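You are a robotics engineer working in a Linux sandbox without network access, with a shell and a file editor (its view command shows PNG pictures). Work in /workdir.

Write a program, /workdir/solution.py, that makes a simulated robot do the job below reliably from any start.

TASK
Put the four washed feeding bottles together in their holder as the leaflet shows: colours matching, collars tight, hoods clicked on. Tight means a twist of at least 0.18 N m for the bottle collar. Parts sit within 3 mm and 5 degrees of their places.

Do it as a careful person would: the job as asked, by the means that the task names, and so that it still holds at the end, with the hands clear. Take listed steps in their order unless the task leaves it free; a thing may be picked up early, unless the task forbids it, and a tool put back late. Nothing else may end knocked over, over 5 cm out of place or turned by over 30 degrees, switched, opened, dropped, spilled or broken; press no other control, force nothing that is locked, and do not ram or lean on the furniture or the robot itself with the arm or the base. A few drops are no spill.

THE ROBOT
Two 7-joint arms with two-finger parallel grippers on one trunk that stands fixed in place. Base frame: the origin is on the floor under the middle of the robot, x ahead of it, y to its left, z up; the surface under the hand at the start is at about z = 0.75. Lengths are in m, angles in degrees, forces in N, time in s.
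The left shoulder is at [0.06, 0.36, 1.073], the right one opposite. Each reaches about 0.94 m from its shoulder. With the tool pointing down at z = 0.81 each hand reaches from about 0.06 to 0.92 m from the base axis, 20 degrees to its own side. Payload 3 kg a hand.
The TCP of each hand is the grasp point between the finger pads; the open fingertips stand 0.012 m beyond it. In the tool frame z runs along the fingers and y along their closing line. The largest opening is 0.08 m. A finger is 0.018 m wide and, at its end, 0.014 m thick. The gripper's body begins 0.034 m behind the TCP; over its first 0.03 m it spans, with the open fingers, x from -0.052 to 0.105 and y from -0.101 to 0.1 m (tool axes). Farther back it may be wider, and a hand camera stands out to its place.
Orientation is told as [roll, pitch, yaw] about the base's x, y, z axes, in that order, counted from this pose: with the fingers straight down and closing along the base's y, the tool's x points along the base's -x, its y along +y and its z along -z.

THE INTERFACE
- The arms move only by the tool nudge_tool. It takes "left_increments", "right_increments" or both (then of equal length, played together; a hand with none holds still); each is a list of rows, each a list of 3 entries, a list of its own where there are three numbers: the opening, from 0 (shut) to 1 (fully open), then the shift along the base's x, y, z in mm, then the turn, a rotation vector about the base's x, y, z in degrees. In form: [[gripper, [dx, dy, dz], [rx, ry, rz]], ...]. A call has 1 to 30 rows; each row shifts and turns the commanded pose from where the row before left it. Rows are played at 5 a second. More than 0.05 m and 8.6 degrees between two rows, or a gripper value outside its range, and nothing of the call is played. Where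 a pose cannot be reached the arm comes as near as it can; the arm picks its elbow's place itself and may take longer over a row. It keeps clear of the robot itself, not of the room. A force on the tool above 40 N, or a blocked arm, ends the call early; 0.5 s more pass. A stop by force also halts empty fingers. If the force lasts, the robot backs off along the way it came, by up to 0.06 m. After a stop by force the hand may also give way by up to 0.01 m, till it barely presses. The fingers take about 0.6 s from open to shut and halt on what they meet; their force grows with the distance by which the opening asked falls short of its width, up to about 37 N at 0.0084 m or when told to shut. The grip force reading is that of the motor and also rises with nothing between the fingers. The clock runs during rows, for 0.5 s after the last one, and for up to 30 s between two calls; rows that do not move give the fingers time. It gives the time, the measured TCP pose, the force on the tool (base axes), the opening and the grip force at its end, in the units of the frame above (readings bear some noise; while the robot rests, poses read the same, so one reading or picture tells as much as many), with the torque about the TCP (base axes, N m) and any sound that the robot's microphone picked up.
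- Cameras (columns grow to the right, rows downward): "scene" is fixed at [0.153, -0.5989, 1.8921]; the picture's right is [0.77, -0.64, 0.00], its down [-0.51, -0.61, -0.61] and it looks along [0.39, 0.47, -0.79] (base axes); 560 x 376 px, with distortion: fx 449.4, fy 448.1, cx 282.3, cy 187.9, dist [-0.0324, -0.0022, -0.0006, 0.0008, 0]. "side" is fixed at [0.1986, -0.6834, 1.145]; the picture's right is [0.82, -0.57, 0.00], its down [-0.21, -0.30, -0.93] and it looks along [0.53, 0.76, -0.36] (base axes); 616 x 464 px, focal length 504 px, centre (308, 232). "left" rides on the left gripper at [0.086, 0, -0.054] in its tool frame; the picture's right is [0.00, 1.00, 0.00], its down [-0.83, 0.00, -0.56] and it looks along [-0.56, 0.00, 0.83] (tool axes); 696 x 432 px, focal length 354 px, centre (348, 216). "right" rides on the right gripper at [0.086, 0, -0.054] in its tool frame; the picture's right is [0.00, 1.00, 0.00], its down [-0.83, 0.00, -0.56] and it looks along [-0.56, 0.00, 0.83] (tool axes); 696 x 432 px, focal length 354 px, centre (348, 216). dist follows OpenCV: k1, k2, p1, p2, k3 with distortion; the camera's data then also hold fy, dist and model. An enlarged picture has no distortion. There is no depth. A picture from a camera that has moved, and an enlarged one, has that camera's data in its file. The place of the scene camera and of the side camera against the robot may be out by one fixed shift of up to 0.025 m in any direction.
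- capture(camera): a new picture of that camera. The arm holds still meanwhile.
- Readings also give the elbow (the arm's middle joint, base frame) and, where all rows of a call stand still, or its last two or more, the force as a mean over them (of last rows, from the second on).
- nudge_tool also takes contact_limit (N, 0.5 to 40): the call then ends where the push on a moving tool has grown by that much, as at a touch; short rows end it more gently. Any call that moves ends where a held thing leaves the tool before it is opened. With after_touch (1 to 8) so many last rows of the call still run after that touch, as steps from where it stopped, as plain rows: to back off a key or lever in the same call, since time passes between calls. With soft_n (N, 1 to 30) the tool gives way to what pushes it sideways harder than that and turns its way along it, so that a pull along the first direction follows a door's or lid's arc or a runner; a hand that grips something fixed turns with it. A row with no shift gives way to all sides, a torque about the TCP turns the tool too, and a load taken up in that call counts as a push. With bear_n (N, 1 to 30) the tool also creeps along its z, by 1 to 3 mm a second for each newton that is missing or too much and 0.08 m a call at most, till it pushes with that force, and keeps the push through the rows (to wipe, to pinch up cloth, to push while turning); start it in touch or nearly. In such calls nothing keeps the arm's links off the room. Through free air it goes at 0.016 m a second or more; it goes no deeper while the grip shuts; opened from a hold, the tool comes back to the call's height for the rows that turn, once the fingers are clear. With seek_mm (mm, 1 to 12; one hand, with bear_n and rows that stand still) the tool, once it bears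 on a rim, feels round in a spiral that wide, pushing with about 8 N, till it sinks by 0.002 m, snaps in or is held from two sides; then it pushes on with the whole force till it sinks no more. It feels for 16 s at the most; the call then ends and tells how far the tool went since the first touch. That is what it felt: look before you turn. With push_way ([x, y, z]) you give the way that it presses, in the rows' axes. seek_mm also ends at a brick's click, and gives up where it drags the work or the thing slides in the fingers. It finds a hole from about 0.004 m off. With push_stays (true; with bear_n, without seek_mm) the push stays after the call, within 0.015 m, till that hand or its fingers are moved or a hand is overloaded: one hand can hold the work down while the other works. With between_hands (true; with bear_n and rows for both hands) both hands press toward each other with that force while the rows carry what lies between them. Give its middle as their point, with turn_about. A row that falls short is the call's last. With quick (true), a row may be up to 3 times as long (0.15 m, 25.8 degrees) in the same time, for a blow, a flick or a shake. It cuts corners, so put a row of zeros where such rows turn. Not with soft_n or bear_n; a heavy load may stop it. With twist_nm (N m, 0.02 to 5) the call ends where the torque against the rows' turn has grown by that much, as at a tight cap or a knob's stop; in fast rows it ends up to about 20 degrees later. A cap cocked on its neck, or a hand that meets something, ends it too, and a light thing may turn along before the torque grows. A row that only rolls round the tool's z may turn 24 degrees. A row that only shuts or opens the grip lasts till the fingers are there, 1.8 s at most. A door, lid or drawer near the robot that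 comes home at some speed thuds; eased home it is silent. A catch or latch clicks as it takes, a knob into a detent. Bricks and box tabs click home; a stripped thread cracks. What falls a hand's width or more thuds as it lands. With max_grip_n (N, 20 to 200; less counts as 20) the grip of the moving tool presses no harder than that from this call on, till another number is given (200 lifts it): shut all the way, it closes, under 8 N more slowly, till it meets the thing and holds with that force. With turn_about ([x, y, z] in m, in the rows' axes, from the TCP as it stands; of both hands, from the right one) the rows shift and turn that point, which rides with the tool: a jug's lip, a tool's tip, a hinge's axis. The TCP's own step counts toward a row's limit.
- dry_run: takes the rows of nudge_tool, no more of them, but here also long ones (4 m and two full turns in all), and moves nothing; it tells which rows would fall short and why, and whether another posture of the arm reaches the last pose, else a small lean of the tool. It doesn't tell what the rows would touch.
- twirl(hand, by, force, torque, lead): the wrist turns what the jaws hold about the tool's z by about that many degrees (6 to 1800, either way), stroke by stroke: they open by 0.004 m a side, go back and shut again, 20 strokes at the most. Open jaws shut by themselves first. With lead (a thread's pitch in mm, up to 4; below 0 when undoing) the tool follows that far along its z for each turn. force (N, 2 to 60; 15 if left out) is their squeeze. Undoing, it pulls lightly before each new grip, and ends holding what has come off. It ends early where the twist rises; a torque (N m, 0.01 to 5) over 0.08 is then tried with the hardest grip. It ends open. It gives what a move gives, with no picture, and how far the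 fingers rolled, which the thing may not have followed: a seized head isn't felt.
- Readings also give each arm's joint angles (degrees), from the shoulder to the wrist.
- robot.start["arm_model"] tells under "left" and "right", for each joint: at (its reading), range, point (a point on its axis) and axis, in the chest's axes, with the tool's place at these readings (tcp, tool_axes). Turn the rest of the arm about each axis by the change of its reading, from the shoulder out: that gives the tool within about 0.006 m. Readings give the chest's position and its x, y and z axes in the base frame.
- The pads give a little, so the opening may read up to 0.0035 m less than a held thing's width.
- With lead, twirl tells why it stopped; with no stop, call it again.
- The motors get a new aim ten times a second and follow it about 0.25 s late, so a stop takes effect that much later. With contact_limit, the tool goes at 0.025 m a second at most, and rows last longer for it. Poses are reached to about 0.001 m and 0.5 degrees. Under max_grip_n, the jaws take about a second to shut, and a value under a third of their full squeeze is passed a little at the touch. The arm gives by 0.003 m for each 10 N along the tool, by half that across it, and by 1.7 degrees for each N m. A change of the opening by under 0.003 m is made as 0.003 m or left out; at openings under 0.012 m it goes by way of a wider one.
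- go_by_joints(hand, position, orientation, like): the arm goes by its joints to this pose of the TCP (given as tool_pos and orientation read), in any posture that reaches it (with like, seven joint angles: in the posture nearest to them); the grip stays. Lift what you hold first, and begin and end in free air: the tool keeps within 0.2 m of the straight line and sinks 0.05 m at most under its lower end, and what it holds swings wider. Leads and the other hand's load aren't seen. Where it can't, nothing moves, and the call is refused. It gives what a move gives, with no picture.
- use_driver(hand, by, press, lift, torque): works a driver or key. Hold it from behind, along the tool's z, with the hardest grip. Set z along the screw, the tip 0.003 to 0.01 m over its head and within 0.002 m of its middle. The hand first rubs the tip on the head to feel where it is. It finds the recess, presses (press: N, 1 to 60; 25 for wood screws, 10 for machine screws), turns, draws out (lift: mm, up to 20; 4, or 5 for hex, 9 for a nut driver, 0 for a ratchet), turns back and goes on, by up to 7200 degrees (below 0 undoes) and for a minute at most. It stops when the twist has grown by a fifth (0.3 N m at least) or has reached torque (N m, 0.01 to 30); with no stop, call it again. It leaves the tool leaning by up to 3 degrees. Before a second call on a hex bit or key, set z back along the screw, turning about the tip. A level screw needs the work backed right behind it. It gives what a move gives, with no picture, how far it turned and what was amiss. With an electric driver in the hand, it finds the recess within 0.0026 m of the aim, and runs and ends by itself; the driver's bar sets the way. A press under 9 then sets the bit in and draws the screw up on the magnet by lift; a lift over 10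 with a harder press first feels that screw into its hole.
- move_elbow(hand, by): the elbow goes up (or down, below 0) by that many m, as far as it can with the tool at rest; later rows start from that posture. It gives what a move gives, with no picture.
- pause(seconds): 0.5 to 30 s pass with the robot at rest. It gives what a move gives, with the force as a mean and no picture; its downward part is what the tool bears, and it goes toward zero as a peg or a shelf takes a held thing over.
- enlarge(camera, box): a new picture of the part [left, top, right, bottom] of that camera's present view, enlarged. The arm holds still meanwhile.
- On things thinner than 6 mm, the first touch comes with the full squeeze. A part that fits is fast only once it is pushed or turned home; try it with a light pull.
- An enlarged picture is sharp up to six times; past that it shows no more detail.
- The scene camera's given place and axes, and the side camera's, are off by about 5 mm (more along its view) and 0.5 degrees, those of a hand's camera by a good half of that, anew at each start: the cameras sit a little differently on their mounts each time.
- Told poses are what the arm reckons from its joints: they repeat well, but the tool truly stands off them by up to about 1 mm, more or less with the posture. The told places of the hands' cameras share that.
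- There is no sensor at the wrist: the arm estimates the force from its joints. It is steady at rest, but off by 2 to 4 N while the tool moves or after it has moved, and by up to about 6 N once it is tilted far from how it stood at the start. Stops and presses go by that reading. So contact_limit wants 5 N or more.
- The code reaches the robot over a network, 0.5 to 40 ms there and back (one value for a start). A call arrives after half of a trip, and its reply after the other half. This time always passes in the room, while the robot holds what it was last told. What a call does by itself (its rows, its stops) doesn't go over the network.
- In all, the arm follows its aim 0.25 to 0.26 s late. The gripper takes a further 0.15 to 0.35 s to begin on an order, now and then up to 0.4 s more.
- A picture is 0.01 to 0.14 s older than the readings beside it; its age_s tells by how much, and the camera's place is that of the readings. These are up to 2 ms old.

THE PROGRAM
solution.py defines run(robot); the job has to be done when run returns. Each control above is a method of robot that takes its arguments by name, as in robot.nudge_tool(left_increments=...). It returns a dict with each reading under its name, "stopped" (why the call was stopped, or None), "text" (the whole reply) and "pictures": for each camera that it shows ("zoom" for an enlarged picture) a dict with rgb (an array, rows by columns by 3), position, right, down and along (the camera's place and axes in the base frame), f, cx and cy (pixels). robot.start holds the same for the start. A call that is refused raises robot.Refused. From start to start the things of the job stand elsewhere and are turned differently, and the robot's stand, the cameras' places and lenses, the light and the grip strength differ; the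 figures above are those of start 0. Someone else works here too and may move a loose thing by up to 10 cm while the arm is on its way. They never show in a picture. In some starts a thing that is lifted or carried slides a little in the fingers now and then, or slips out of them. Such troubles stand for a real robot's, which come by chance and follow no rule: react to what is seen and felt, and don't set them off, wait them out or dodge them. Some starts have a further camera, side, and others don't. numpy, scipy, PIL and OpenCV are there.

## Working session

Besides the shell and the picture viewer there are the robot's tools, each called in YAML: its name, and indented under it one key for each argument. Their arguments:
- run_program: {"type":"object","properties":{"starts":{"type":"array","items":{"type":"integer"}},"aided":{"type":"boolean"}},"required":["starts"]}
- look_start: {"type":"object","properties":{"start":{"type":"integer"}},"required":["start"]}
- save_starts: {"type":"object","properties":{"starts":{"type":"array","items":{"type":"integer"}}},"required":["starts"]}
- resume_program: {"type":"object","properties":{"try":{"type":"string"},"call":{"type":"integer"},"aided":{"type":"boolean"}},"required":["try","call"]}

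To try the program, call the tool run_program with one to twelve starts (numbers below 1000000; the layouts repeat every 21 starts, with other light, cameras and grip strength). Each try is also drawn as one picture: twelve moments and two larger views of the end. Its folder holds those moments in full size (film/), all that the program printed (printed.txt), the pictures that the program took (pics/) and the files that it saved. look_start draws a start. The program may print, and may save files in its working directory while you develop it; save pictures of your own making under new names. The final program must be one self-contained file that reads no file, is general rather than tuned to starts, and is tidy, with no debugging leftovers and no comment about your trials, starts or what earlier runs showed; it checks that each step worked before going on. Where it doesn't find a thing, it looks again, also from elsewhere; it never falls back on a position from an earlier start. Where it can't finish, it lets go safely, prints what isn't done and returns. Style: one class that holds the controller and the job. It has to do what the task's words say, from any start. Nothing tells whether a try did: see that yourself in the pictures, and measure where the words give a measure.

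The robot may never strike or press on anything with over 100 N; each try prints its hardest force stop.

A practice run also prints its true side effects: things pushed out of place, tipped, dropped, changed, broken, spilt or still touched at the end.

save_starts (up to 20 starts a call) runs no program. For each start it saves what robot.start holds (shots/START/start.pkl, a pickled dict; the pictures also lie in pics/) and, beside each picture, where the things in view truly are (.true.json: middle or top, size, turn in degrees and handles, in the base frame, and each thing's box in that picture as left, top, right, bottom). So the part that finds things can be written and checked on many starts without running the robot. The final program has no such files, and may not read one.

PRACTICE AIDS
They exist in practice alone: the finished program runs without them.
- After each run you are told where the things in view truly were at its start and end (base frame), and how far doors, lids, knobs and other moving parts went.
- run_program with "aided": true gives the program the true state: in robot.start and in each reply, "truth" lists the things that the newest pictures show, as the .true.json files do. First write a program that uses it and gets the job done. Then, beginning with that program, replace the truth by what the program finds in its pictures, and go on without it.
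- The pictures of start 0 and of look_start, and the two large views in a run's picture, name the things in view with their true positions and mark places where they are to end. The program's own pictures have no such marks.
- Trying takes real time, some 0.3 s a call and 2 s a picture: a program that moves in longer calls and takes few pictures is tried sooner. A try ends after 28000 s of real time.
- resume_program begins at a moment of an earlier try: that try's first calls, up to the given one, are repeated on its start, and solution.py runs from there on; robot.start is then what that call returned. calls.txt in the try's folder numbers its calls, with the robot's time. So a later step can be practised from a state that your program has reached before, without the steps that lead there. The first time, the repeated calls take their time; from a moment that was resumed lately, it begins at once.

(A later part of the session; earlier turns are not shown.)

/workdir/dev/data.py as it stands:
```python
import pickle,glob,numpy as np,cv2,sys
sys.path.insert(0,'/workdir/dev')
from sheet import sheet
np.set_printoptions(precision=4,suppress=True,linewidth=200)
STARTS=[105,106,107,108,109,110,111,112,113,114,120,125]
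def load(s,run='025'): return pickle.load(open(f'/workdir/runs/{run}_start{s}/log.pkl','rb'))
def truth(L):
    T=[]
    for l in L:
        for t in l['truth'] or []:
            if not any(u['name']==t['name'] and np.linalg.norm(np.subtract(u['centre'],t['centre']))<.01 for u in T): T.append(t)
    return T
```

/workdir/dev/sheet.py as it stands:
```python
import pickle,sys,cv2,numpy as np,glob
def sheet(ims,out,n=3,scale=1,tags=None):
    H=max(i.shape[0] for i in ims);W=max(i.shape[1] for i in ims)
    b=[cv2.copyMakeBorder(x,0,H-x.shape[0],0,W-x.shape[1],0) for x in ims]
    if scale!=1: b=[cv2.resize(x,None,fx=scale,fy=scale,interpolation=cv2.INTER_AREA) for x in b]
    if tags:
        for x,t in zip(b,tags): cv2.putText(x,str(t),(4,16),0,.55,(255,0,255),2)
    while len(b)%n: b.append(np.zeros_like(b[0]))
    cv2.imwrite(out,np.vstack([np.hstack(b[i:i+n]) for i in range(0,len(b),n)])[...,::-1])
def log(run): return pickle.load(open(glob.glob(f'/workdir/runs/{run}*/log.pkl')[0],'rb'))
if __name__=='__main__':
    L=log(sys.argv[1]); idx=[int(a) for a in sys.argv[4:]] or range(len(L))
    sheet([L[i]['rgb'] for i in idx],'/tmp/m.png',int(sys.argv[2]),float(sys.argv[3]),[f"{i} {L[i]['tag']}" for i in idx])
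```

```bash
cd /workdir && sed -n 280,368p src/b_vision.py; cat dev/vt.py
```

```text
def standing_out(view, colour):
    """Where a patch of the colour, no bigger than a part, stands out from what lies around it."""
    strength, fits = cv2.split(colour_map(view, colour))
    size = int(view.f * (.045 if colour in ('white', 'amber') else .075) / max(view.eye[2] - MAT, .1))
    return fits * (cv2.morphologyEx(strength, cv2.MORPH_TOPHAT, np.ones((size, size), np.uint8)) > 7)


def climb(kind, colour, views, masks, centre, axis, tilting):
    """The best match near a pose, as its score, middle and axis."""
    random = np.random.default_rng(0)
    for size in (4, 3, 2, 1.5, 1):
        steps = random.normal(size=(120, 6)) * size * (random.random((120, 6)) < .6)
        steps[0] = 0
        steps[:, 2] *= len(views) > 1
        middles = centre + steps[:, :3] * MM
        axes = unit(axis + steps[:, 3:] * tilting * MM / max(SHAPES[kind].height / 2, .02))
        scores = match(kind, colour, views, masks, middles, axes)
        best = scores.argmax()
        centre, axis = middles[best], axes[best]
    return scores[best], centre, axis


def likeliest(kind, colour, found):
    """The best of the matches found, as a part with its score; None if there are none."""
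    if not found:
        return None
    score, centre, axis = max(found, key=lambda f: f[0])
    part = make_part(kind, colour, centre - axis * SHAPES[kind].height / 2, axis)
    part.score = score
    return part


def search(kind, colour, views, masks, centre, reach, known=()):
    """The likeliest part of this kind and colour that rests on the table within reach of the centre."""
    shape, xy, found = SHAPES[kind], grid(centre, reach, 3 * MM), []
    patches = [standing_out(view, colour) for view in views]
    for tilt in TILTS[kind]:
        count = max(1, round(np.sin(np.radians(tilt)) * (12 + shape.height * 300)))
        ways = unit(heading(np.arange(count) * 2 * np.pi / count) * np.sin(np.radians(tilt)) + UP * np.cos(np.radians(tilt)))
        for floor in FLOORS.get(kind, [TABLE + 4 * MM]):
            points = at_height(xy, floor + depth_below(kind, ways[0]) + ways[0, 2] * shape.height / 2)
            thick = UP * 27 * MM * (kind == 'tube' and not tilt)
            share, seen = mosaic(views, masks, patches, points + thick)
            width = 3 if kind == 'tube' and tilt else 17 if kind in ('ring', 'collar') else int(shape.radius / 3e-3)
            share = cv2.blur(share * (seen > 0), (width, width))
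            for other in known:
                share[gap_to(other, points) < .3 * shape.radius * (kind != 'tube')] = 0
            cells = points[share > max(.08, np.sort(share, None)[-min(share.size, 900 if tilt else 4000)])]
            if len(cells):
                middles, axes = np.repeat(cells, count, 0), np.tile(ways, (len(cells), 1))
                scores = match(kind, colour, views, masks, middles, axes)
                for _ in range(2):
                    best = scores.argmax()
                    found.append(climb(kind, colour, views, masks, middles[best], axes[best], kind != 'ring'))
                    scores[np.linalg.norm(middles - middles[best], axis=1) < .015] = 0
        if found and max(f[0] for f in found) > .8:
            break
    return likeliest(kind, colour, found)


def search_perched(kind, colour, views, masks, tops):
    """The likeliest part of this kind and colour that rests, straight or askew, at one of these base points."""
    random, half, found = np.random.default_rng(0), SHAPES[kind].height / 2, []
    for top in tops:
        size = random.random((1500, 1)) * (np.arange(1500) > 0)[:, None]
        axes = unit(UP + size * random.normal(size=(1500, 3)) * [.4, .4, 0])
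        middles = top + half * axes + size * random.normal([0, 0, .008], .007, (1500, 3))
        best = match(kind, colour, views, masks, middles, axes).argmax()
        found.append(climb(kind, colour, views, masks, middles[best], axes[best], True))
    return likeliest(kind, colour, found)


def edge_offsets(view, colour, pixels, normals, silhouette, spread):
    """How far along the normals the picture's nearest edges lie (pixels), and how sure each is."""
    s = np.arange(-int(3 * spread + 3), int(3 * spread + 3) + 1.)
    line = pixels[:, None] + normals[:, None] * s[:, None]
    aside = 1.5 * normals[:, None, ::-1] * [-1, 1]
    profile = sum(sample(view.lab, line + k * aside, cv2.INTER_LINEAR) for k in (-1, 0, 1)) / 3
    slope = np.linalg.norm(profile[:, 2:] - profile[:, :-2], axis=2) / 2
    before, peak, after = slope[:, :-2], slope[:, 1:-1], slope[:, 2:]
    place = s[2:-2] + np.clip(.5 * (before - after) / np.minimum(before - 2 * peak + after, -1e-6), -1, 1)
    sure = ((peak >= before) & (peak > after)) * peak ** 2 / (peak ** 2 + 2.)
    if colour:
        strength = sample(colour_map(view, colour), line, cv2.INTER_LINEAR)[..., 0]
        sure *= np.where(silhouette[:, None] & (strength[:, 4:] > strength[:, :-4] + 2), .3, 1)
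    best = np.argmax(sure * peak ** .3 * np.exp(-.5 * (place / spread) ** 2), 1)[:, None]
    return np.take_along_axis(place, best, 1)[:, 0], np.take_along_axis(sure, best, 1)[:, 0]

Hood: squashes (.0438 at 37N), slides home at ~8 N (base .8755), real click at 18-20 N (bear_n), reply key "heard": "snap", 1.2 mm lower. Ring pitch .078
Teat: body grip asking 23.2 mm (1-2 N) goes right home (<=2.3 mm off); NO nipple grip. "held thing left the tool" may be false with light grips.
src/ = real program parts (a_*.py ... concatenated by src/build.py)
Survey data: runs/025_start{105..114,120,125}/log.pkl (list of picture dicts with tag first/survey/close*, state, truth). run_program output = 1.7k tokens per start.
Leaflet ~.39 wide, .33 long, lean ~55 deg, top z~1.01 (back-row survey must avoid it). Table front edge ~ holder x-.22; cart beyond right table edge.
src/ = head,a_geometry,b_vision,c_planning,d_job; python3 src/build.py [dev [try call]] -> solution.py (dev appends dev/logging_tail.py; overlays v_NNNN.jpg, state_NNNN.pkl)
import sys,time; sys.path.insert(0,'/workdir/dev')
from data import *
for f in('head','a_geometry','b_vision','c_planning'): exec(compile(open(f'/workdir/src/{f}.py').read(),f'/workdir/src/{f}.py','exec'))
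def mk(l,lens):
    h=l['cam']; st=l['state']
    tool=(np.array(st[h+'_tool_pos']),Rotation.from_euler('xyz',st[h+'_orientation'],degrees=True).as_matrix()@DOWNWARD)
    v=make_view(l,lens[h],tool,st[h+'_gripper_width']); v.tag=l['tag']; v.cam=h; return v
def lenses(): return {h:Record(gain=np.ones(3),shift=np.zeros(3),twist=np.zeros(3)) for h in SIDE}
def draw(v,parts,pads=False,up=1):
    im=np.clip(v.rgb*v.lens.gain,0,255).astype(np.uint8); im=cv2.resize(im,None,fx=up,fy=up,interpolation=cv2.INTER_CUBIC)
    for p in parts:
        P,N,T,s=outline(p,v.eye,max(1.5*MM,np.linalg.norm(p.p-v.eye)/100)); k=~hidden(P,v.eye,[o for o in parts if o is not p])
        for (x,y),f in zip((project(v,P[k])+.5)*up-.5,s[k]):
            if abs(x)<3000 and abs(y)<3000: cv2.circle(im,(int(x*16),int(y*16)),12,(255,0,0) if f else (0,255,255),-1,cv2.LINE_AA,4)
    if pads:
        for x,y in (project(v,pad_edges(v)[0])+.5)*up-.5: cv2.circle(im,(int(x*16),int(y*16)),12,(255,0,255),-1,cv2.LINE_AA,4)
    return im
def calib(s):
    L=load(s); lens=lenses(); V=[mk(l,lens) for l in L]
    for h in SIDE: lens[h].gain=balance([v for v in V if v.cam==h and not v.tag.startswith('close')])
    for v in V: develop(v)
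    S=[v for v in V if not v.tag.startswith('close')]
    rings=[search('ring',c,V[:1],[V[0].clear],(.65,.05),(.25,.35)) for c in COLOURS]
    sc=[round(r.score,2) for r in rings]
    for r in rings: r.p[2]=.76
    fit(rings,S,reach=.009,give=lambda p:np.diag([0,0,1/.004,100,100,0]),lenses=list(lens.values()))
    for v in V: develop(v)
    return L,lens,V,S,rings,sc
KIND={'feeding bottle':'bottle','vent tube':'tube','rubber teat':'teat','bottle collar':'collar','bottle hood':'hood'}
def prep(s):
    L=load(s); lens=lenses(); V=[mk(l,lens) for l in L]
    S=[v for v in V if not v.tag.startswith('close')]
    for h in SIDE: lens[h].gain=balance([v for v in S if v.cam==h])
    for h in SIDE: lens[h].shift=pad_shift([v for v in S if v.cam==h])
    for v in V: develop(v)
    return L,lens,V,S
def true_rings(L):
    t=[t for t in truth(L) if 'holder' in t['name']][0]
    return [make_part('ring',c,np.r_[t['centre'][:2],.76]+heading(np.radians(t['yaw']))*(k-1.5)*.078) for k,c in enumerate(COLOURS)]
PADS=0
def calib(s):
    L,lens,V,S=prep(s)
    rings=[search('ring',c,V[:1],[V[0].clear],(.65,.05),(.25,.35)) for c in COLOURS]
    fit([[r] for r in rings],S,reach=.009,doubt=(9,9,.5,.3,.3,1),lenses=list(lens.values()))
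    for v in V: develop(v)
    return L,lens,V,S,rings
def scene(s,verbose=True):
    L,lens,V,S,rings=calib(s); c=np.mean([r.p for r in rings],0); tm=[time.time()]
    leaf=find_leaflet(S,c); known=list(rings); tm.append(time.time()); boxes=[leaf,holder_base(rings)]
    def find(kind,colour):
        p=search(kind,colour,S,[unexplained(v,known+boxes) for v in S],c+[.02,0,0],(.3,.6),known+boxes)
        if p: fit([[p]],S,known+boxes,reach=.004); known.append(p)
        return p
    for col in COLOURS: find('bottle',col)
    tm.append(time.time())
    for kind in('collar','hood'):
        for col in COLOURS: find(kind,col)
    for i in range(4): find('teat','amber')
    tm.append(time.time())
    B=find_blocks(S,[unexplained(v,known+boxes) for v in S],c,(.3,.5))
    boxes+=[make_box(np.r_[b,.792],np.eye(3),(.012,.012,.034)) for b in B]
    for i in range(4): find('tube','white')
    tm.append(time.time())
    fit([[p] for p in known if p.quality>.3],S,boxes,doubt=(3,3,1,3,3,3),lenses=list(lens.values())); [develop(v) for v in V]
    floor=map_floor(S,[unexplained(v,known+boxes) for v in S],c); tm.append(time.time())
    return Record(L=L,lens=lens,V=V,S=S,parts=known,boxes=boxes,floor=floor,c=c,tm=np.diff(tm))
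def report(W):
    out=[]
    for t in truth(W.L):
        if t['name'] not in KIND: continue
        k=KIND[t['name']]; p=min([p for p in W.parts if p.kind==k],key=lambda p:np.linalg.norm(middle(p)-t['centre']))
        e=(middle(p)-t['centre'])/MM
        if np.linalg.norm(e)>2.5 or abs(tilt_of(p.a)-t['tilt'])>5: out.append(f"{k} {t['centre']} e{e.round(1)} tilt {tilt_of(p.a):.0f}/{t['tilt']} q{p.quality:.2f}")
    return out
def loadscene(s):
    lens,parts,boxes,floor,c=pickle.load(open(f'/tmp/scene{s}.pkl','rb')); L=load(s); V=[mk(l,lens) for l in L]
    return Record(L=L,lens=lens,V=V,S=[v for v in V if not v.tag.startswith('close')],parts=parts,boxes=boxes,floor=floor,c=c)
def scene2(s):
    L,lens,V,S,rings=calib(s); c=np.mean([r.p for r in rings],0)
    leaf=find_leaflet(S,c); known=list(rings); boxes=[leaf,holder_base(rings)]; blocks=[]
    def find(kind,colour):
        k=known+boxes+blocks
        p=search(kind,colour,S,[unexplained(v,k) for v in S],c+[.02,0,0],(.3,.55),k)
        if p: fit([[p]],S,k,reach=.004); known.append(p)
        return p
    for kind in('bottle','collar','hood'):
        for col in COLOURS: find(kind,col)
    for i in range(4): find('teat','amber')
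    H=find_holes(S,[unexplained(v,known+boxes) for v in S],c,(.3,.5)); blocks=row_of_blocks(H)
    for i in range(4): find('tube','white')
    blocks=row_of_blocks(H+[p.p[:2] for p in known if p.kind=='tube' and p.a[2]>.95]); boxes+=blocks
    fit([[p] for p in known if p.quality>.3],S,boxes,doubt=(3,3,1,3,3,3),lenses=list(lens.values())); [develop(v) for v in V]
    floor=map_floor(S,[unexplained(v,known+boxes) for v in S],c)
    return Record(L=L,lens=lens,V=V,S=S,parts=known,boxes=boxes,floor=floor,c=c)
```

```bash
cd /workdir && cat runs/029_start6/printed.txt | cut -c1-260 | head -70; ls runs/028_start0 | head -30; nproc; free -g; df -h /workdir | tail -1
```

```text
5 l [0.57 0.05 1.13] [ 0 12  0] [22 14  9 90  4 87 30] [0.2  0.29 1.36] 2 
9 l [0.5  0.14 1.04] [ 0 22  0] [ 17   5   6 115   8  81  21] [0.16 0.32 1.38] 0 
12 l [0.5  0.38 1.04] [ 0 22  0] [  4  -2  -6 124  -1  81  -2] [0.13 0.36 1.39] 0 
15 l [0.61 0.2  1.04] [  0  22 -90] [ 16  11   7 109 -23  70 -58] [0.19 0.31 1.37] 2 
18 l [0.72 0.38 1.03] [   0   30 -179] [ -12   12   10  120   -5   18 -178] [0.21 0.38 1.36] 3 
21 l [0.71 0.12 1.03] [  0  30 180] [  12   16    9  112  -29   26 -137] [0.22 0.31 1.35] 5 
park l [0.33 0.45 1.08] [0 0 0] [-21 -50   2 160   2  71 -20] [-0.12  0.29  1.34] -2 
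44 l [0.68 0.38 1.  ] [0 0 0] [-14  18  13 106  -5  57   1] [0.23 0.38 1.35] 4 
57 l [ 0.6  -0.06  1.  ] [0 0 0] [ 17  29  25  92 -13  63  46] [0.26 0.26 1.31] 13 
70 l [0.52 0.37 1.  ] [ 0  0 30] [ -8  -9   7 140   2  49  28] [0.09 0.35 1.4 ] -1 
83 l [0.54 0.09 1.  ] [ 0  0 30] [  7   6  23 122  -4  52  62] [0.16 0.32 1.38] 3 
96 l [0.49 0.29 1.  ] [ 0  0 30] [ -3 -13  11 144   3  48  36] [0.07 0.34 1.4 ] -3 
109 l [ 0.62 -0.13  1.  ] [  0   0 -30] [ 24  44  27  68 -19  72  20] [0.29 0.22 1.25] 20 
122 l [0.42 0.32 1.  ] [  0   0 -30] [ -7 -28  13 157   8  51 -30] [-0.01  0.33  1.39] -6 
135 l [0.57 0.02 1.  ] [  0   1 -30] [  6  18  30 108 -11  57  11] [0.22 0.3  1.35] 9 
148 l [0.71 0.26 1.  ] [  0   0 -30] [-11  24  23  99 -10  59 -15] [0.26 0.37 1.33] 10 
161 l [0.57 0.02 1.  ] [  0   1 -30] [  6  18  30 108 -11  57  11] [0.22 0.3  1.35] 9 
park l [0.33 0.45 1.08] [0 0 0] [-18 -51   0 160   0  71 -18] [-0.12  0.3   1.34] 0 
191 l [0.48 0.1  1.07] [ 1 22  0] [ -2   4  31 112   8  84  26] [0.15 0.32 1.38] 2 
194 l [0.46 0.36 1.1 ] [ 0 22  0] [-15 -12  13 125   2  89  -3] [0.07 0.34 1.4 ] -3 
197 l [0.58 0.22 1.12] [  0  22 -90] [  0   2  23 110 -22  78 -61] [0.15 0.33 1.39] 1 
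200 l [0.74 0.44 1.07] [   0   30 -180] [ -25   12   19  114   -2   25 -185] [0.2  0.4  1.36] 4 
203 l [0.67 0.09 1.11] [  0  30 180] [   1   10   26  111  -28   36 -135] [0.19 0.32 1.37] 6 
208 l [0.59 0.26 1.  ] [ 20 -15 177] [ -19   12   24  114   17   70 -183] [0.2  0.37 1.36] 5 
221 l [0.54 0.09 1.  ] [   1   67 -149] [  3   9  43 133 -88  69 -44] [0.17 0.3  1.38] 8 
234 l [0.42 0.25 1.  ] [-19 -31 -30] [ 48 -42 -45 170   5  21 -34] [-0.01  0.52  1.35] 30 
247 l [ 0.6  -0.06  1.  ] [ 0 45 48] [ 56  42 -42  82  66  94  51] [0.25 0.18 1.27] -27 
260 l [0.47 0.13 1.1 ] [ 0 21  0] [ 82  -4 -55 114   6  87  26] [0.13 0.35 1.39] 4 
263 l [0.46 0.42 1.1 ] [ 0 22  0] [ 64 -30 -61 125 -22  94  15] [0.07 0.5  1.37] 29 
266 l [0.58 0.15 1.06] [  0  22 -90] [ 144  -24 -107  107  -40   84  -40] [0.23 0.38 1.35] 24 
269 l [0.72 0.41 1.04] [   0   30 -180] [ 102  -48  -97  115  -71   42 -142] [0.19 0.58 1.28] 52 
272 l [0.69 0.17 1.07] [  0  30 180] [ 126  -37  -97  114  -70   49 -118] [0.24 0.48 1.32] 41 
park l [0.33 0.45 1.08] [0 0 0] [ 25 -63 -36 158 -32  81  12] [-0.15  0.51  1.28] 40 
294 l [0.46 0.12 1.1 ] [ 0 22  0] [ 57  -4 -29 116   8  87  27] [0.12 0.34 1.39] 2 
297 l [0.49 0.34 1.07] [ 0 22  0] [ 43  -8 -39 122  -3  86   6] [0.11 0.38 1.39] 5 
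300 l [0.6  0.16 1.1 ] [  0  22 -90] [ 57  10 -33 104 -15  78 -62] [0.16 0.28 1.37] -5 
303 l [0.68 0.38 1.07] [   0   30 -180] [  38    3  -40  127    7   21 -187] [0.15 0.35 1.39] -2 
306 l [0.68 0.15 1.09] [  0  30 180] [  54    8  -36  118  -11   27 -152] [0.16 0.3  1.38] -4 
park l [0.33 0.45 1.08] [0 0 0] [  3 -54 -19 160 -16  73  -3] [-0.15  0.4   1.32] 18 
328 l [0.52 0.16 1.12] [ 0 22  0] [ 22   3  -1 106   8  92  19] [0.15 0.32 1.38] -0 
331 l [0.46 0.42 1.07] [ 0 22  0] [  8 -12 -14 129  -5  84  -4] [0.08 0.38 1.4 ] 3 
334 l [0.62 0.17 1.11] [  0  22 -90] [ 24  11   2  98 -20  81 -59] [0.19 0.3  1.37] 1 
park l [0.33 0.45 1.08] [0 0 0] [  0 -53 -16 160 -13  72  -6] [-0.14  0.38  1.33] 15 
elbow l [0.33 0.45 1.08] [0 0 0] [ -5 -52 -12 160 -10  72 -10] [-0.14  0.36  1.33] 11 
['clock: 129.9']
calls.txt
film
film.png
pics
printed.txt
solution.py
state_0038.pkl
state_0055.pkl
state_0081.pkl
state_0107.pkl
state_0133.pkl
state_0159.pkl
state_0185.pkl
state_0211.pkl
state_0237.pkl
state_0264.pkl
state_0310.pkl
state_0354.pkl
state_0383.pkl
state_0410.pkl
state_0436.pkl
state_0455.pkl
v_0005.jpg
v_0009.jpg
v_0012.jpg
v_0015.jpg
v_0018.jpg
v_0021.jpg
v_0026.jpg
v_0029.jpg
2
               total        used        free      shared  buff/cache   available
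Mem:               3           0           3           0           0           3
Swap:              0           0           0
/dev/vda        252G  2.9G   79G   4% /
```

```bash
cd /workdir && grep -n -i -B3 -A3 "blocked" runs/028_start4/printed.txt runs/028_start6/printed.txt | cut -c1-330 | head -60; grep -n "left_tool_pos\|elbow" runs/028_start6/calls.txt | head -3; head -5 runs/028_start6/calls.txt
```

```text
runs/028_start4/printed.txt-157-[562 t935]    held d[-1.2  0.3 -2.1] da[-0.  -1.7 -0.1] q0.46 w0.0129  ERR [-0.2 -0.3  1.7] tilt 78
runs/028_start4/printed.txt-158-[564 t938]    stop stopped in row 8 (left hand): the force on the tool changed by as much as was asked None [0.3857, -0.0353, 0.7719] F [-0.3, -1.4, -0.3] w 0.0129
runs/028_start4/printed.txt-159-[564 t938]    down [-0.2  0.   0.4] F [-0.3, -1.4, -0.3] tilt 16
runs/028_start4/printed.txt:160:[585 t969]    stop stopped in row 17 (left hand): the arm was blocked None [0.4555, 0.3327, 1.0754] F [1.2, -0.8, -0.6] w 0.08
runs/028_start4/printed.txt:161:Setback: the left hand was stopped in row 17 (left hand): the arm was blocked; the commanded pose is now the measured one
runs/028_start4/printed.txt:162:[586 t970]    stop stopped in row 4 (left hand): the arm was blocked None [0.4528, 0.333, 1.0756] F [1.1, -1.0, -2.3] w 0.08
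runs/028_start4/printed.txt:163:Setback: the left hand was stopped in row 4 (left hand): the arm was blocked; the commanded pose is now the measured one
runs/028_start4/printed.txt:164:[587 t972]    stop stopped in row 4 (left hand): the arm was blocked None [0.4504, 0.3333, 1.0757] F [-0.2, -0.3, -0.2] w 0.08
runs/028_start4/printed.txt:165:Setback: the left hand was stopped in row 4 (left hand): the arm was blocked; the commanded pose is now the measured one
runs/028_start4/printed.txt:166:[588 t973]    stop stopped in row 4 (left hand): the arm was blocked None [0.4488, 0.3338, 1.0754] F [0.5, -0.9, -0.9] w 0.08
runs/028_start4/printed.txt:167:Setback: the left hand was stopped in row 4 (left hand): the arm was blocked; the commanded pose is now the measured one
runs/028_start4/printed.txt:168:[589 t975]    stop stopped in row 4 (left hand): the arm was blocked None [0.4431, 0.3361, 1.0755] F [-0.6, 1.0, -2.7] w 0.08
runs/028_start4/printed.txt:169:Setback: the left hand was stopped in row 4 (left hand): the arm was blocked; the commanded pose is now the measured one
runs/028_start4/printed.txt:170:[590 t977]    stop stopped in row 4 (left hand): the arm was blocked None [0.4409, 0.3361, 1.0758] F [-1.6, -0.1, -0.7] w 0.08
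runs/028_start4/printed.txt:171:The hands could not be cleared: the left hand was stopped in row 4 (left hand): the arm was blocked; the commanded pose is now the measured one
runs/028_start4/printed.txt-172-Not done: tube (pink), teat (pink), teat (blue), teat (yellow), teat (green), collar (pink), collar (blue), collar (yellow), collar (green), tightening (pink), tightening (blue), tightening (yellow), tightening (green), hood (pink), hood (blue), hood (yellow), hood (green)
runs/028_start4/printed.txt-173-[590 t977] END
--
runs/028_start6/printed.txt-91-[323 t552] STEP tube
runs/028_start6/printed.txt-92-[323 t552] FAILED
runs/028_start6/printed.txt-93-Setback: there is no way to move the white tube
runs/028_start6/printed.txt:94:[335 t598]    stop stopped in row 10 (left hand): the arm was blocked (forearm on something outside) None [0.5594, 0.3549, 1.0795] F [-1.3, 0.1, 1.2] w 0.0798
runs/028_start6/printed.txt:95:Setback: the left hand was stopped in row 10 (left hand): the arm was blocked (forearm on something outside); the commanded pose is now the measured one
runs/028_start6/printed.txt:96:[336 t600]    stop stopped in row 4 (left hand): the arm was blocked (forearm on something outside) None [0.5574, 0.356, 1.0786] F [-1.5, -0.1, 1.0] w 0.0798
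runs/028_start6/printed.txt:97:Setback: the left hand was stopped in row 4 (left hand): the arm was blocked (forearm on something outside); the commanded pose is now the measured one
runs/028_start6/printed.txt-98-[370 t647] SURVEY [ 0.582  -0.0204  0.76  ] 4 blocks; wanted [] cpu 18 [array([-1.7, -2.2, -4.1]), array([ 0.1, -1.8, -3.5])]
runs/028_start6/printed.txt-99-   weak: ['collar/yellow [ 494.4 -386.1  771.6] t20 q0.25 s0.87', 'hood/yellow [ 415.2 -314.2  745.7] t2 q0.43 s0.60']
runs/028_start6/printed.txt-100-[370 t647] STEP tube
runs/028_start6/printed.txt-101-[370 t647] FAILED
runs/028_start6/printed.txt-102-Setback: there is no way to move the white tube
runs/028_start6/printed.txt:103:[371 t683]    stop stopped in row 19 (left hand): the arm was blocked None [0.4651, 0.3337, 1.0709] F [-0.1, 1.2, 1.9] w 0.0798
runs/028_start6/printed.txt:104:Setback: the left hand was stopped in row 19 (left hand): the arm was blocked; the commanded pose is now the measured one
runs/028_start6/printed.txt:105:[372 t684]    stop stopped in row 4 (left hand): the arm was blocked None [0.4636, 0.3339, 1.0705] F [-0.5, -0.9, 1.8] w 0.0798
runs/028_start6/printed.txt:106:Setback: the left hand was stopped in row 4 (left hand): the arm was blocked; the commanded pose is now the measured one
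runs/028_start6/printed.txt:107:[373 t685]    stop stopped in row 4 (left hand): the arm was blocked None [0.4619, 0.3349, 1.0702] F [-1.1, -1.2, 1.1] w 0.0798
runs/028_start6/printed.txt:108:Setback: the left hand was stopped in row 4 (left hand): the arm was blocked; the commanded pose is now the measured one
runs/028_start6/printed.txt:109:[374 t687]    stop stopped in row 4 (left hand): the arm was blocked None [0.4532, 0.3403, 1.0697] F [-0.8, -0.6, 1.5] w 0.0798
runs/028_start6/printed.txt:110:Setback: the left hand was stopped in row 4 (left hand): the arm was blocked; the commanded pose is now the measured one
runs/028_start6/printed.txt:111:[375 t688]    stop stopped in row 4 (left hand): the arm was blocked (forearm on something outside) None [0.4518, 0.3404, 1.0699] F [-0.9, -0.8, 0.5] w 0.0798
runs/028_start6/printed.txt:112:Setback: the left hand was stopped in row 4 (left hand): the arm was blocked (forearm on something outside); the commanded pose is now the measured one
runs/028_start6/printed.txt:113:[376 t690]    stop stopped in row 4 (left hand): the arm was blocked None [0.4495, 0.3419, 1.0703] F [-0.3, -0.7, 0.8] w 0.0798
runs/028_start6/printed.txt:114:The hands could not be cleared: the left hand was stopped in row 4 (left hand): the arm was blocked; the commanded pose is now the measured one
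runs/028_start6/printed.txt-115-Not done: tube (green), teat (pink), teat (blue), teat (yellow), teat (green), collar (pink), collar (blue), collar (yellow), collar (green), tightening (pink), tightening (blue), tightening (yellow), tightening (green), hood (pink), hood (blue), hood (yellow), hood (green)
runs/028_start6/printed.txt-116-[376 t690] END
1 3.0 s nudge_tool
2 5.5 s nudge_tool
3 8.8 s nudge_tool
4 9.5 s nudge_tool
5 9.5 s capture
```

```bash
cd /workdir && ls shots | head -30; ls shots/6 shots/6/pics 2>/dev/null; ls runs/028_start6/film
```

```text
0
1
10
1010
11
12
13
14
15
16
17
18
19
2
20
21
23
3
36
4
42
5
6
7
8
9
shots/6:
pics
start.pkl

shots/6/pics:
000_left.json
000_left.png
000_left.true.json
000_right.json
000_right.png
000_right.true.json
000_scene.json
000_scene.png
000_scene.true.json
000_side.json
000_side.png
000_side.true.json
00_0s.png
01_23s.png
02_86s.png
03_108s.png
04_138s.png
05_172s.png
06_214s.png
07_266s.png
08_336s.png
09_403s.png
10_539s.png
11_690s.png
```

```bash
cd /workdir && ./py - <<'E'
import cv2,numpy as np,glob
fs=['runs/028_start6/film/11_690s.png',sorted(glob.glob('runs/028_start4/film/*'))[-1],'shots/6/pics/000_side.png','shots/4/pics/000_scene.png']
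ims=[cv2.resize(cv2.imread(f),(800,560)) for f in fs]
cv2.imwrite('/tmp/a.png',np.vstack([np.hstack(ims[:2]),np.hstack(ims[2:])]))
E
```

```text
(no output)
```

View /tmp/a.png

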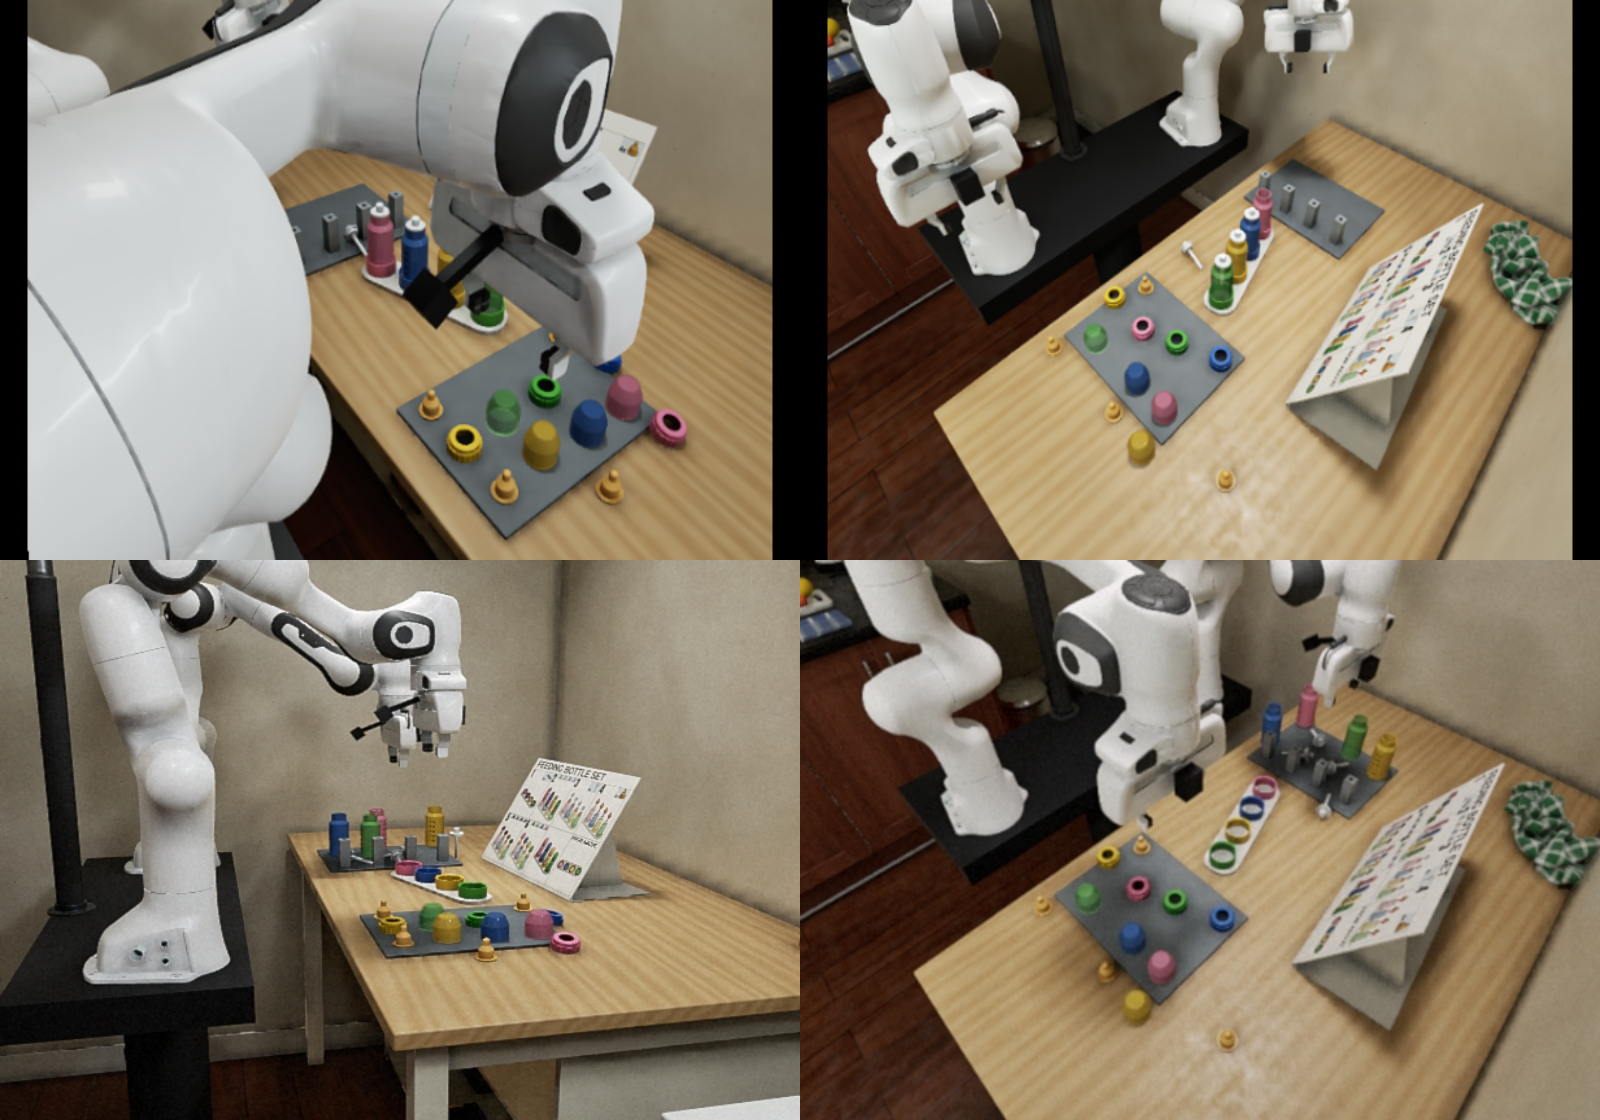

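```bash
cd /workdir && cat dev/data.py; ./py - <<'E'
import json,numpy as np,cv2,pickle
def back(cam,px,z):
    K=np.array([[cam['f'],0,cam['cx']],[0,cam.get('fy',cam['f']),cam['cy']],[0,0,1]])
    u=cv2.undistortPoints(np.array([[px]],float),K,np.array(cam.get('dist') or [0]*5,float))[0,0]
    d=u[0]*np.array(cam['right'])+u[1]*np.array(cam['down'])+np.array(cam['along']); o=np.array(cam['position'])
    return o+d*(z-o[2])/d[2]
cam=json.load(open('shots/4/pics/000_scene.json')); im=cv2.imread('shots/4/pics/000_scene.png'); H,W=im.shape[:2]
for p in [(1335,690),(1500,757),(1597,797),(916,971)]:
    print(back(cam,((p[0]-800)*W/800,(p[1]-560)*H/560),.75).round(3))
for s in range(21):
    T=json.load(open(f'shots/{s}/pics/000_scene.true.json'))
    T=T if isinstance(T,list) else T.get('things',T)
    h=[t for t in T if 'holder' in t['name']]
    print(s,[(np.round(t['centre'],3).tolist(),t.get('yaw')) for t in h], 'max y',max(t['centre'][1] for t in T if 'centre' in t))
E
```

```text
import pickle,glob,numpy as np,cv2,sys
sys.path.insert(0,'/workdir/dev')
from sheet import sheet
np.set_printoptions(precision=4,suppress=True,linewidth=200)
STARTS=[105,106,107,108,109,110,111,112,113,114,120,125]
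def load(s,run='025'): return pickle.load(open(f'/workdir/runs/{run}_start{s}/log.pkl','rb'))
def truth(L):
    T=[]
    for l in L:
        for t in l['truth'] or []:
            if not any(u['name']==t['name'] and np.linalg.norm(np.subtract(u['centre'],t['centre']))<.01 for u in T): T.append(t)
    return T
[0.344 0.691 0.75 ]
[0.858 0.734 0.75 ]
[1.102 0.756 0.75 ]
[ 0.312 -0.659  0.75 ]
0 [([0.67, 0.135, 0.767], -91.0)] max y 0.535
1 [([0.624, 0.031, 0.767], -91.0)] max y 0.444
2 [([0.702, 0.13, 0.767], -94.0)] max y 0.507
3 [([0.657, 0.031, 0.767], -91.0)] max y 0.464
4 [([0.529, 0.026, 0.767], -73.0)] max y 0.441
5 [([0.613, 0.084, 0.767], -95.0)] max y 0.493
6 [([0.582, -0.021, 0.767], -70.0)] max y 0.382
7 [([0.626, 0.023, 0.767], -81.0)] max y 0.439
8 [([0.615, -0.022, 0.767], -92.0)] max y 0.381
9 [([0.73, -0.022, 0.767], -95.0)] max y 0.376
10 [([0.606, 0.08, 0.767], -90.0)] max y 0.5
11 [([0.641, -0.023, 0.767], -80.0)] max y 0.415
12 [([0.652, 0.082, 0.767], -87.0)] max y 0.504
13 [([0.618, -0.015, 0.767], -97.0)] max y 0.396
14 [([0.682, 0.025, 0.767], -82.0)] max y 0.441
15 [([0.667, 0.138, 0.767], -92.0)] max y 0.551
16 [([0.604, 0.076, 0.767], -95.0)] max y 0.475
17 [([0.679, 0.087, 0.767], -81.0)] max y 0.488
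18 [([0.732, 0.082, 0.767], -78.0)] max y 0.492
19 [([0.702, -0.076, 0.767], -81.0)] max y 0.348
20 [([0.762, 0.121, 0.767], -93.0)] max y 0.554
```

```bash
cd /workdir && grep -h "stack " runs/028_start*/printed.txt | cut -c1-170 | awk 'NR%2==0' | head -60
```

```text
[81 t147]    stack blue [672.1 165.6 760. ] d[ 0.3  0.3 -0. ] off-ring [0. 0.] q [0.6] 
[107 t182]    stack pink [673.4 243.8 760. ] d[ 0.3  0.3 -0. ] off-ring [0. 0.] q [0.58] 
[133 t216]    stack yellow [671.4  87.7 760. ] d[-0.3 -0.2  0. ] off-ring [0. 0.] q [0.55] 
[159 t252]    stack green [670.8   9.4 760. ] d[ 0.2 -0.5 -0. ] off-ring [0. 0.] q [0.69] 
[185 t294]    stack pink [674.  242.8 760. ] d[ 0.1 -0.2 -0. ] off-ring [-0.   0.1] q [0.28, 0.67]  ERR [ 1.  -0.2  0. ] tilt 0
[211 t333]    stack yellow [672.6  88.8 760. ] d[-0.3 -0.3 -0. ] off-ring [-0.  -0.2] q [0.0, 0.43]  ERR [ 1.6  1.8 -0. ] tilt 0
[237 t372]    stack blue [672.6 171.2 760. ] d[-0.1  0.3 -0. ] off-ring [-0. -0.] q [0.0, 0.0]  ERR [ 1.6  6.2 -0. ] tilt 0
[264 t416]    stack green [669.5   8.1 760. ] d[-1.2 -0.7  0. ] off-ring [-0.2 -0.3] q [0.0, 0.63]  ERR [ 0.5  0.1 -0. ] tilt 0
[292 t457]    stack green [668.7   8.8 760. ] d[-0.3  0.1  0. ] off-ring [-0.2 -0.4] q [0.6, 0.46, 0.49]  ERR [-0.3  0.8 -0. ] tilt 0
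[306 t471]    stack green [668.7   9.1 760. ] d[-0.1  0.5  0. ] off-ring [-0.1 -0.3] q [0.63, 0.44, 0.37]  ERR [-0.3  1.1 -0. ] tilt 0
[383 t585]    stack green [668.6   9.1 760. ] d[-0.  -0.3  0. ] off-ring [-0.5 -0.2] q [0.56, 0.48, 0.22]  ERR [-0.4  1.1  0. ] tilt 0
[410 t625]    stack blue [671.5 165.8 760. ] d[ 0.5  0.2 -0. ] off-ring [-0.9 -0. ] q [0.54, 0.51, 0.07]  ERR [ 0.5  0.8 -0. ] tilt 0
[436 t660]    stack yellow [671.6  87.3 760. ] d[-0.2 -0.   0. ] off-ring [ 0.4 -0. ] q [0.5, 0.5, 0.21]  ERR [0.6 0.3 0. ] tilt 0
[89 t172]    stack yellow [657.3  -9.  760. ] d[ 1.6 -1.2  0. ] off-ring [0. 0.] q [0.57] 
[115 t208]    stack pink [661.  147.1 760. ] d[-0.7 -0.4  0. ] off-ring [0. 0.] q [0.61] 
[141 t244]    stack green [655.8 -87.  760. ] d[ 0.9  0.2 -0. ] off-ring [0. 0.] q [0.61] 
[167 t279]    stack blue [658.8  68.9 760. ] d[ 0.7 -0.4  0. ] off-ring [0. 0.] q [0.63] 
[193 t316]    stack pink [660.5 147.5 760. ] d[-0.   0.2 -0. ] off-ring [-0. -0.] q [0.53, 0.59]  ERR [ 0.5 -1.5  0. ] tilt 0
[219 t357]    stack blue [658.3  70.6 760. ] d[-0.7  1.6 -0. ] off-ring [0.2 0.4] q [0.32, 0.63]  ERR [ 0.3 -0.4 -0. ] tilt 0
[245 t397]    stack yellow [656.2  -8.2 760. ] d[ 0.6  0.1 -0. ] off-ring [-0.  0.] q [0.0, 0.0]  ERR [ 0.2 -1.2  0. ] tilt 0
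[65 t122]    stack yellow [538.8 -10.8 760. ] d[-0.2 -0.1  0. ] off-ring [0. 0.] q [0.5] 
[91 t160]    stack green [561.2 -85.5 760. ] d[ 0.1 -0.   0. ] off-ring [0. 0.] q [0.59] 
[117 t196]    stack pink [494.4 139.1 760. ] d[0.1 0.2 0. ] off-ring [0. 0.] q [0.6] 
[143 t229]    stack blue [516.3  63.9 760. ] d[-0.4 -0.3  0. ] off-ring [0. 0.] q [0.4] 
[169 t270]    stack green [561.3 -84.  760. ] d[-0.3 -0.1  0. ] off-ring [0. 0.] q [0.0, 0.69]  ERR [-0.7  1.  -0. ] tilt 0
[195 t311]    stack yellow [538.5  -8.1 760. ] d[-0.   0.2  0. ] off-ring [0. 0.] q [0.0, 0.0]  ERR [-1.5  2.9  0. ] tilt 0
[440 t747]    stack pink [495.8 139.5 760. ] d[1.5 0.7 0. ] off-ring [-0.5  0. ] q [0.0, 0.0]  ERR [1.8 1.5 0. ] tilt 0
[510 t858]    stack blue [518.3  63.5 760. ] d[-0.  -0.1 -0. ] off-ring [ 0.5 -0.1] q [0.0, 0.76]  ERR [ 1.3 -0.5 -0. ] tilt 0
[57 t110]    stack yellow [594.6 -57.2 760. ] d[-0.6 -0.2 -0. ] off-ring [0. 0.] q [0.63] 
[83 t146]    stack pink [541.4  89.5 760. ] d[ 0.3 -0.2 -0. ] off-ring [0. 0.] q [0.52] 
[109 t181]    stack green [ 621.3 -130.3  760. ] d[-1.   0.2 -0. ] off-ring [0. 0.] q [0.41] 
[135 t216]    stack blue [567.4  16.5 760. ] d[-0.8 -0.4  0. ] off-ring [0. 0.] q [0.61] 
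[161 t253]    stack blue [568.2  16.2 760. ] d[ 0.7 -0.4  0. ] off-ring [ 0.2 -0.4] q [0.58, 0.59]  ERR [-0.8  1.2  0. ] tilt 0
[221 t360]    stack pink [541.6  90.3 760. ] d[-0.4  0.4 -0. ] off-ring [-0.2 -0. ] q [0.0, 0.0]  ERR [0.6 1.3 0. ] tilt 0
[247 t403]    stack yellow [596.6 -56.1 760. ] d[2.1 0.3 0. ] off-ring [0.2 0.5] q [0.39, 0.31]  ERR [ 1.6  0.9 -0. ] tilt 0
```

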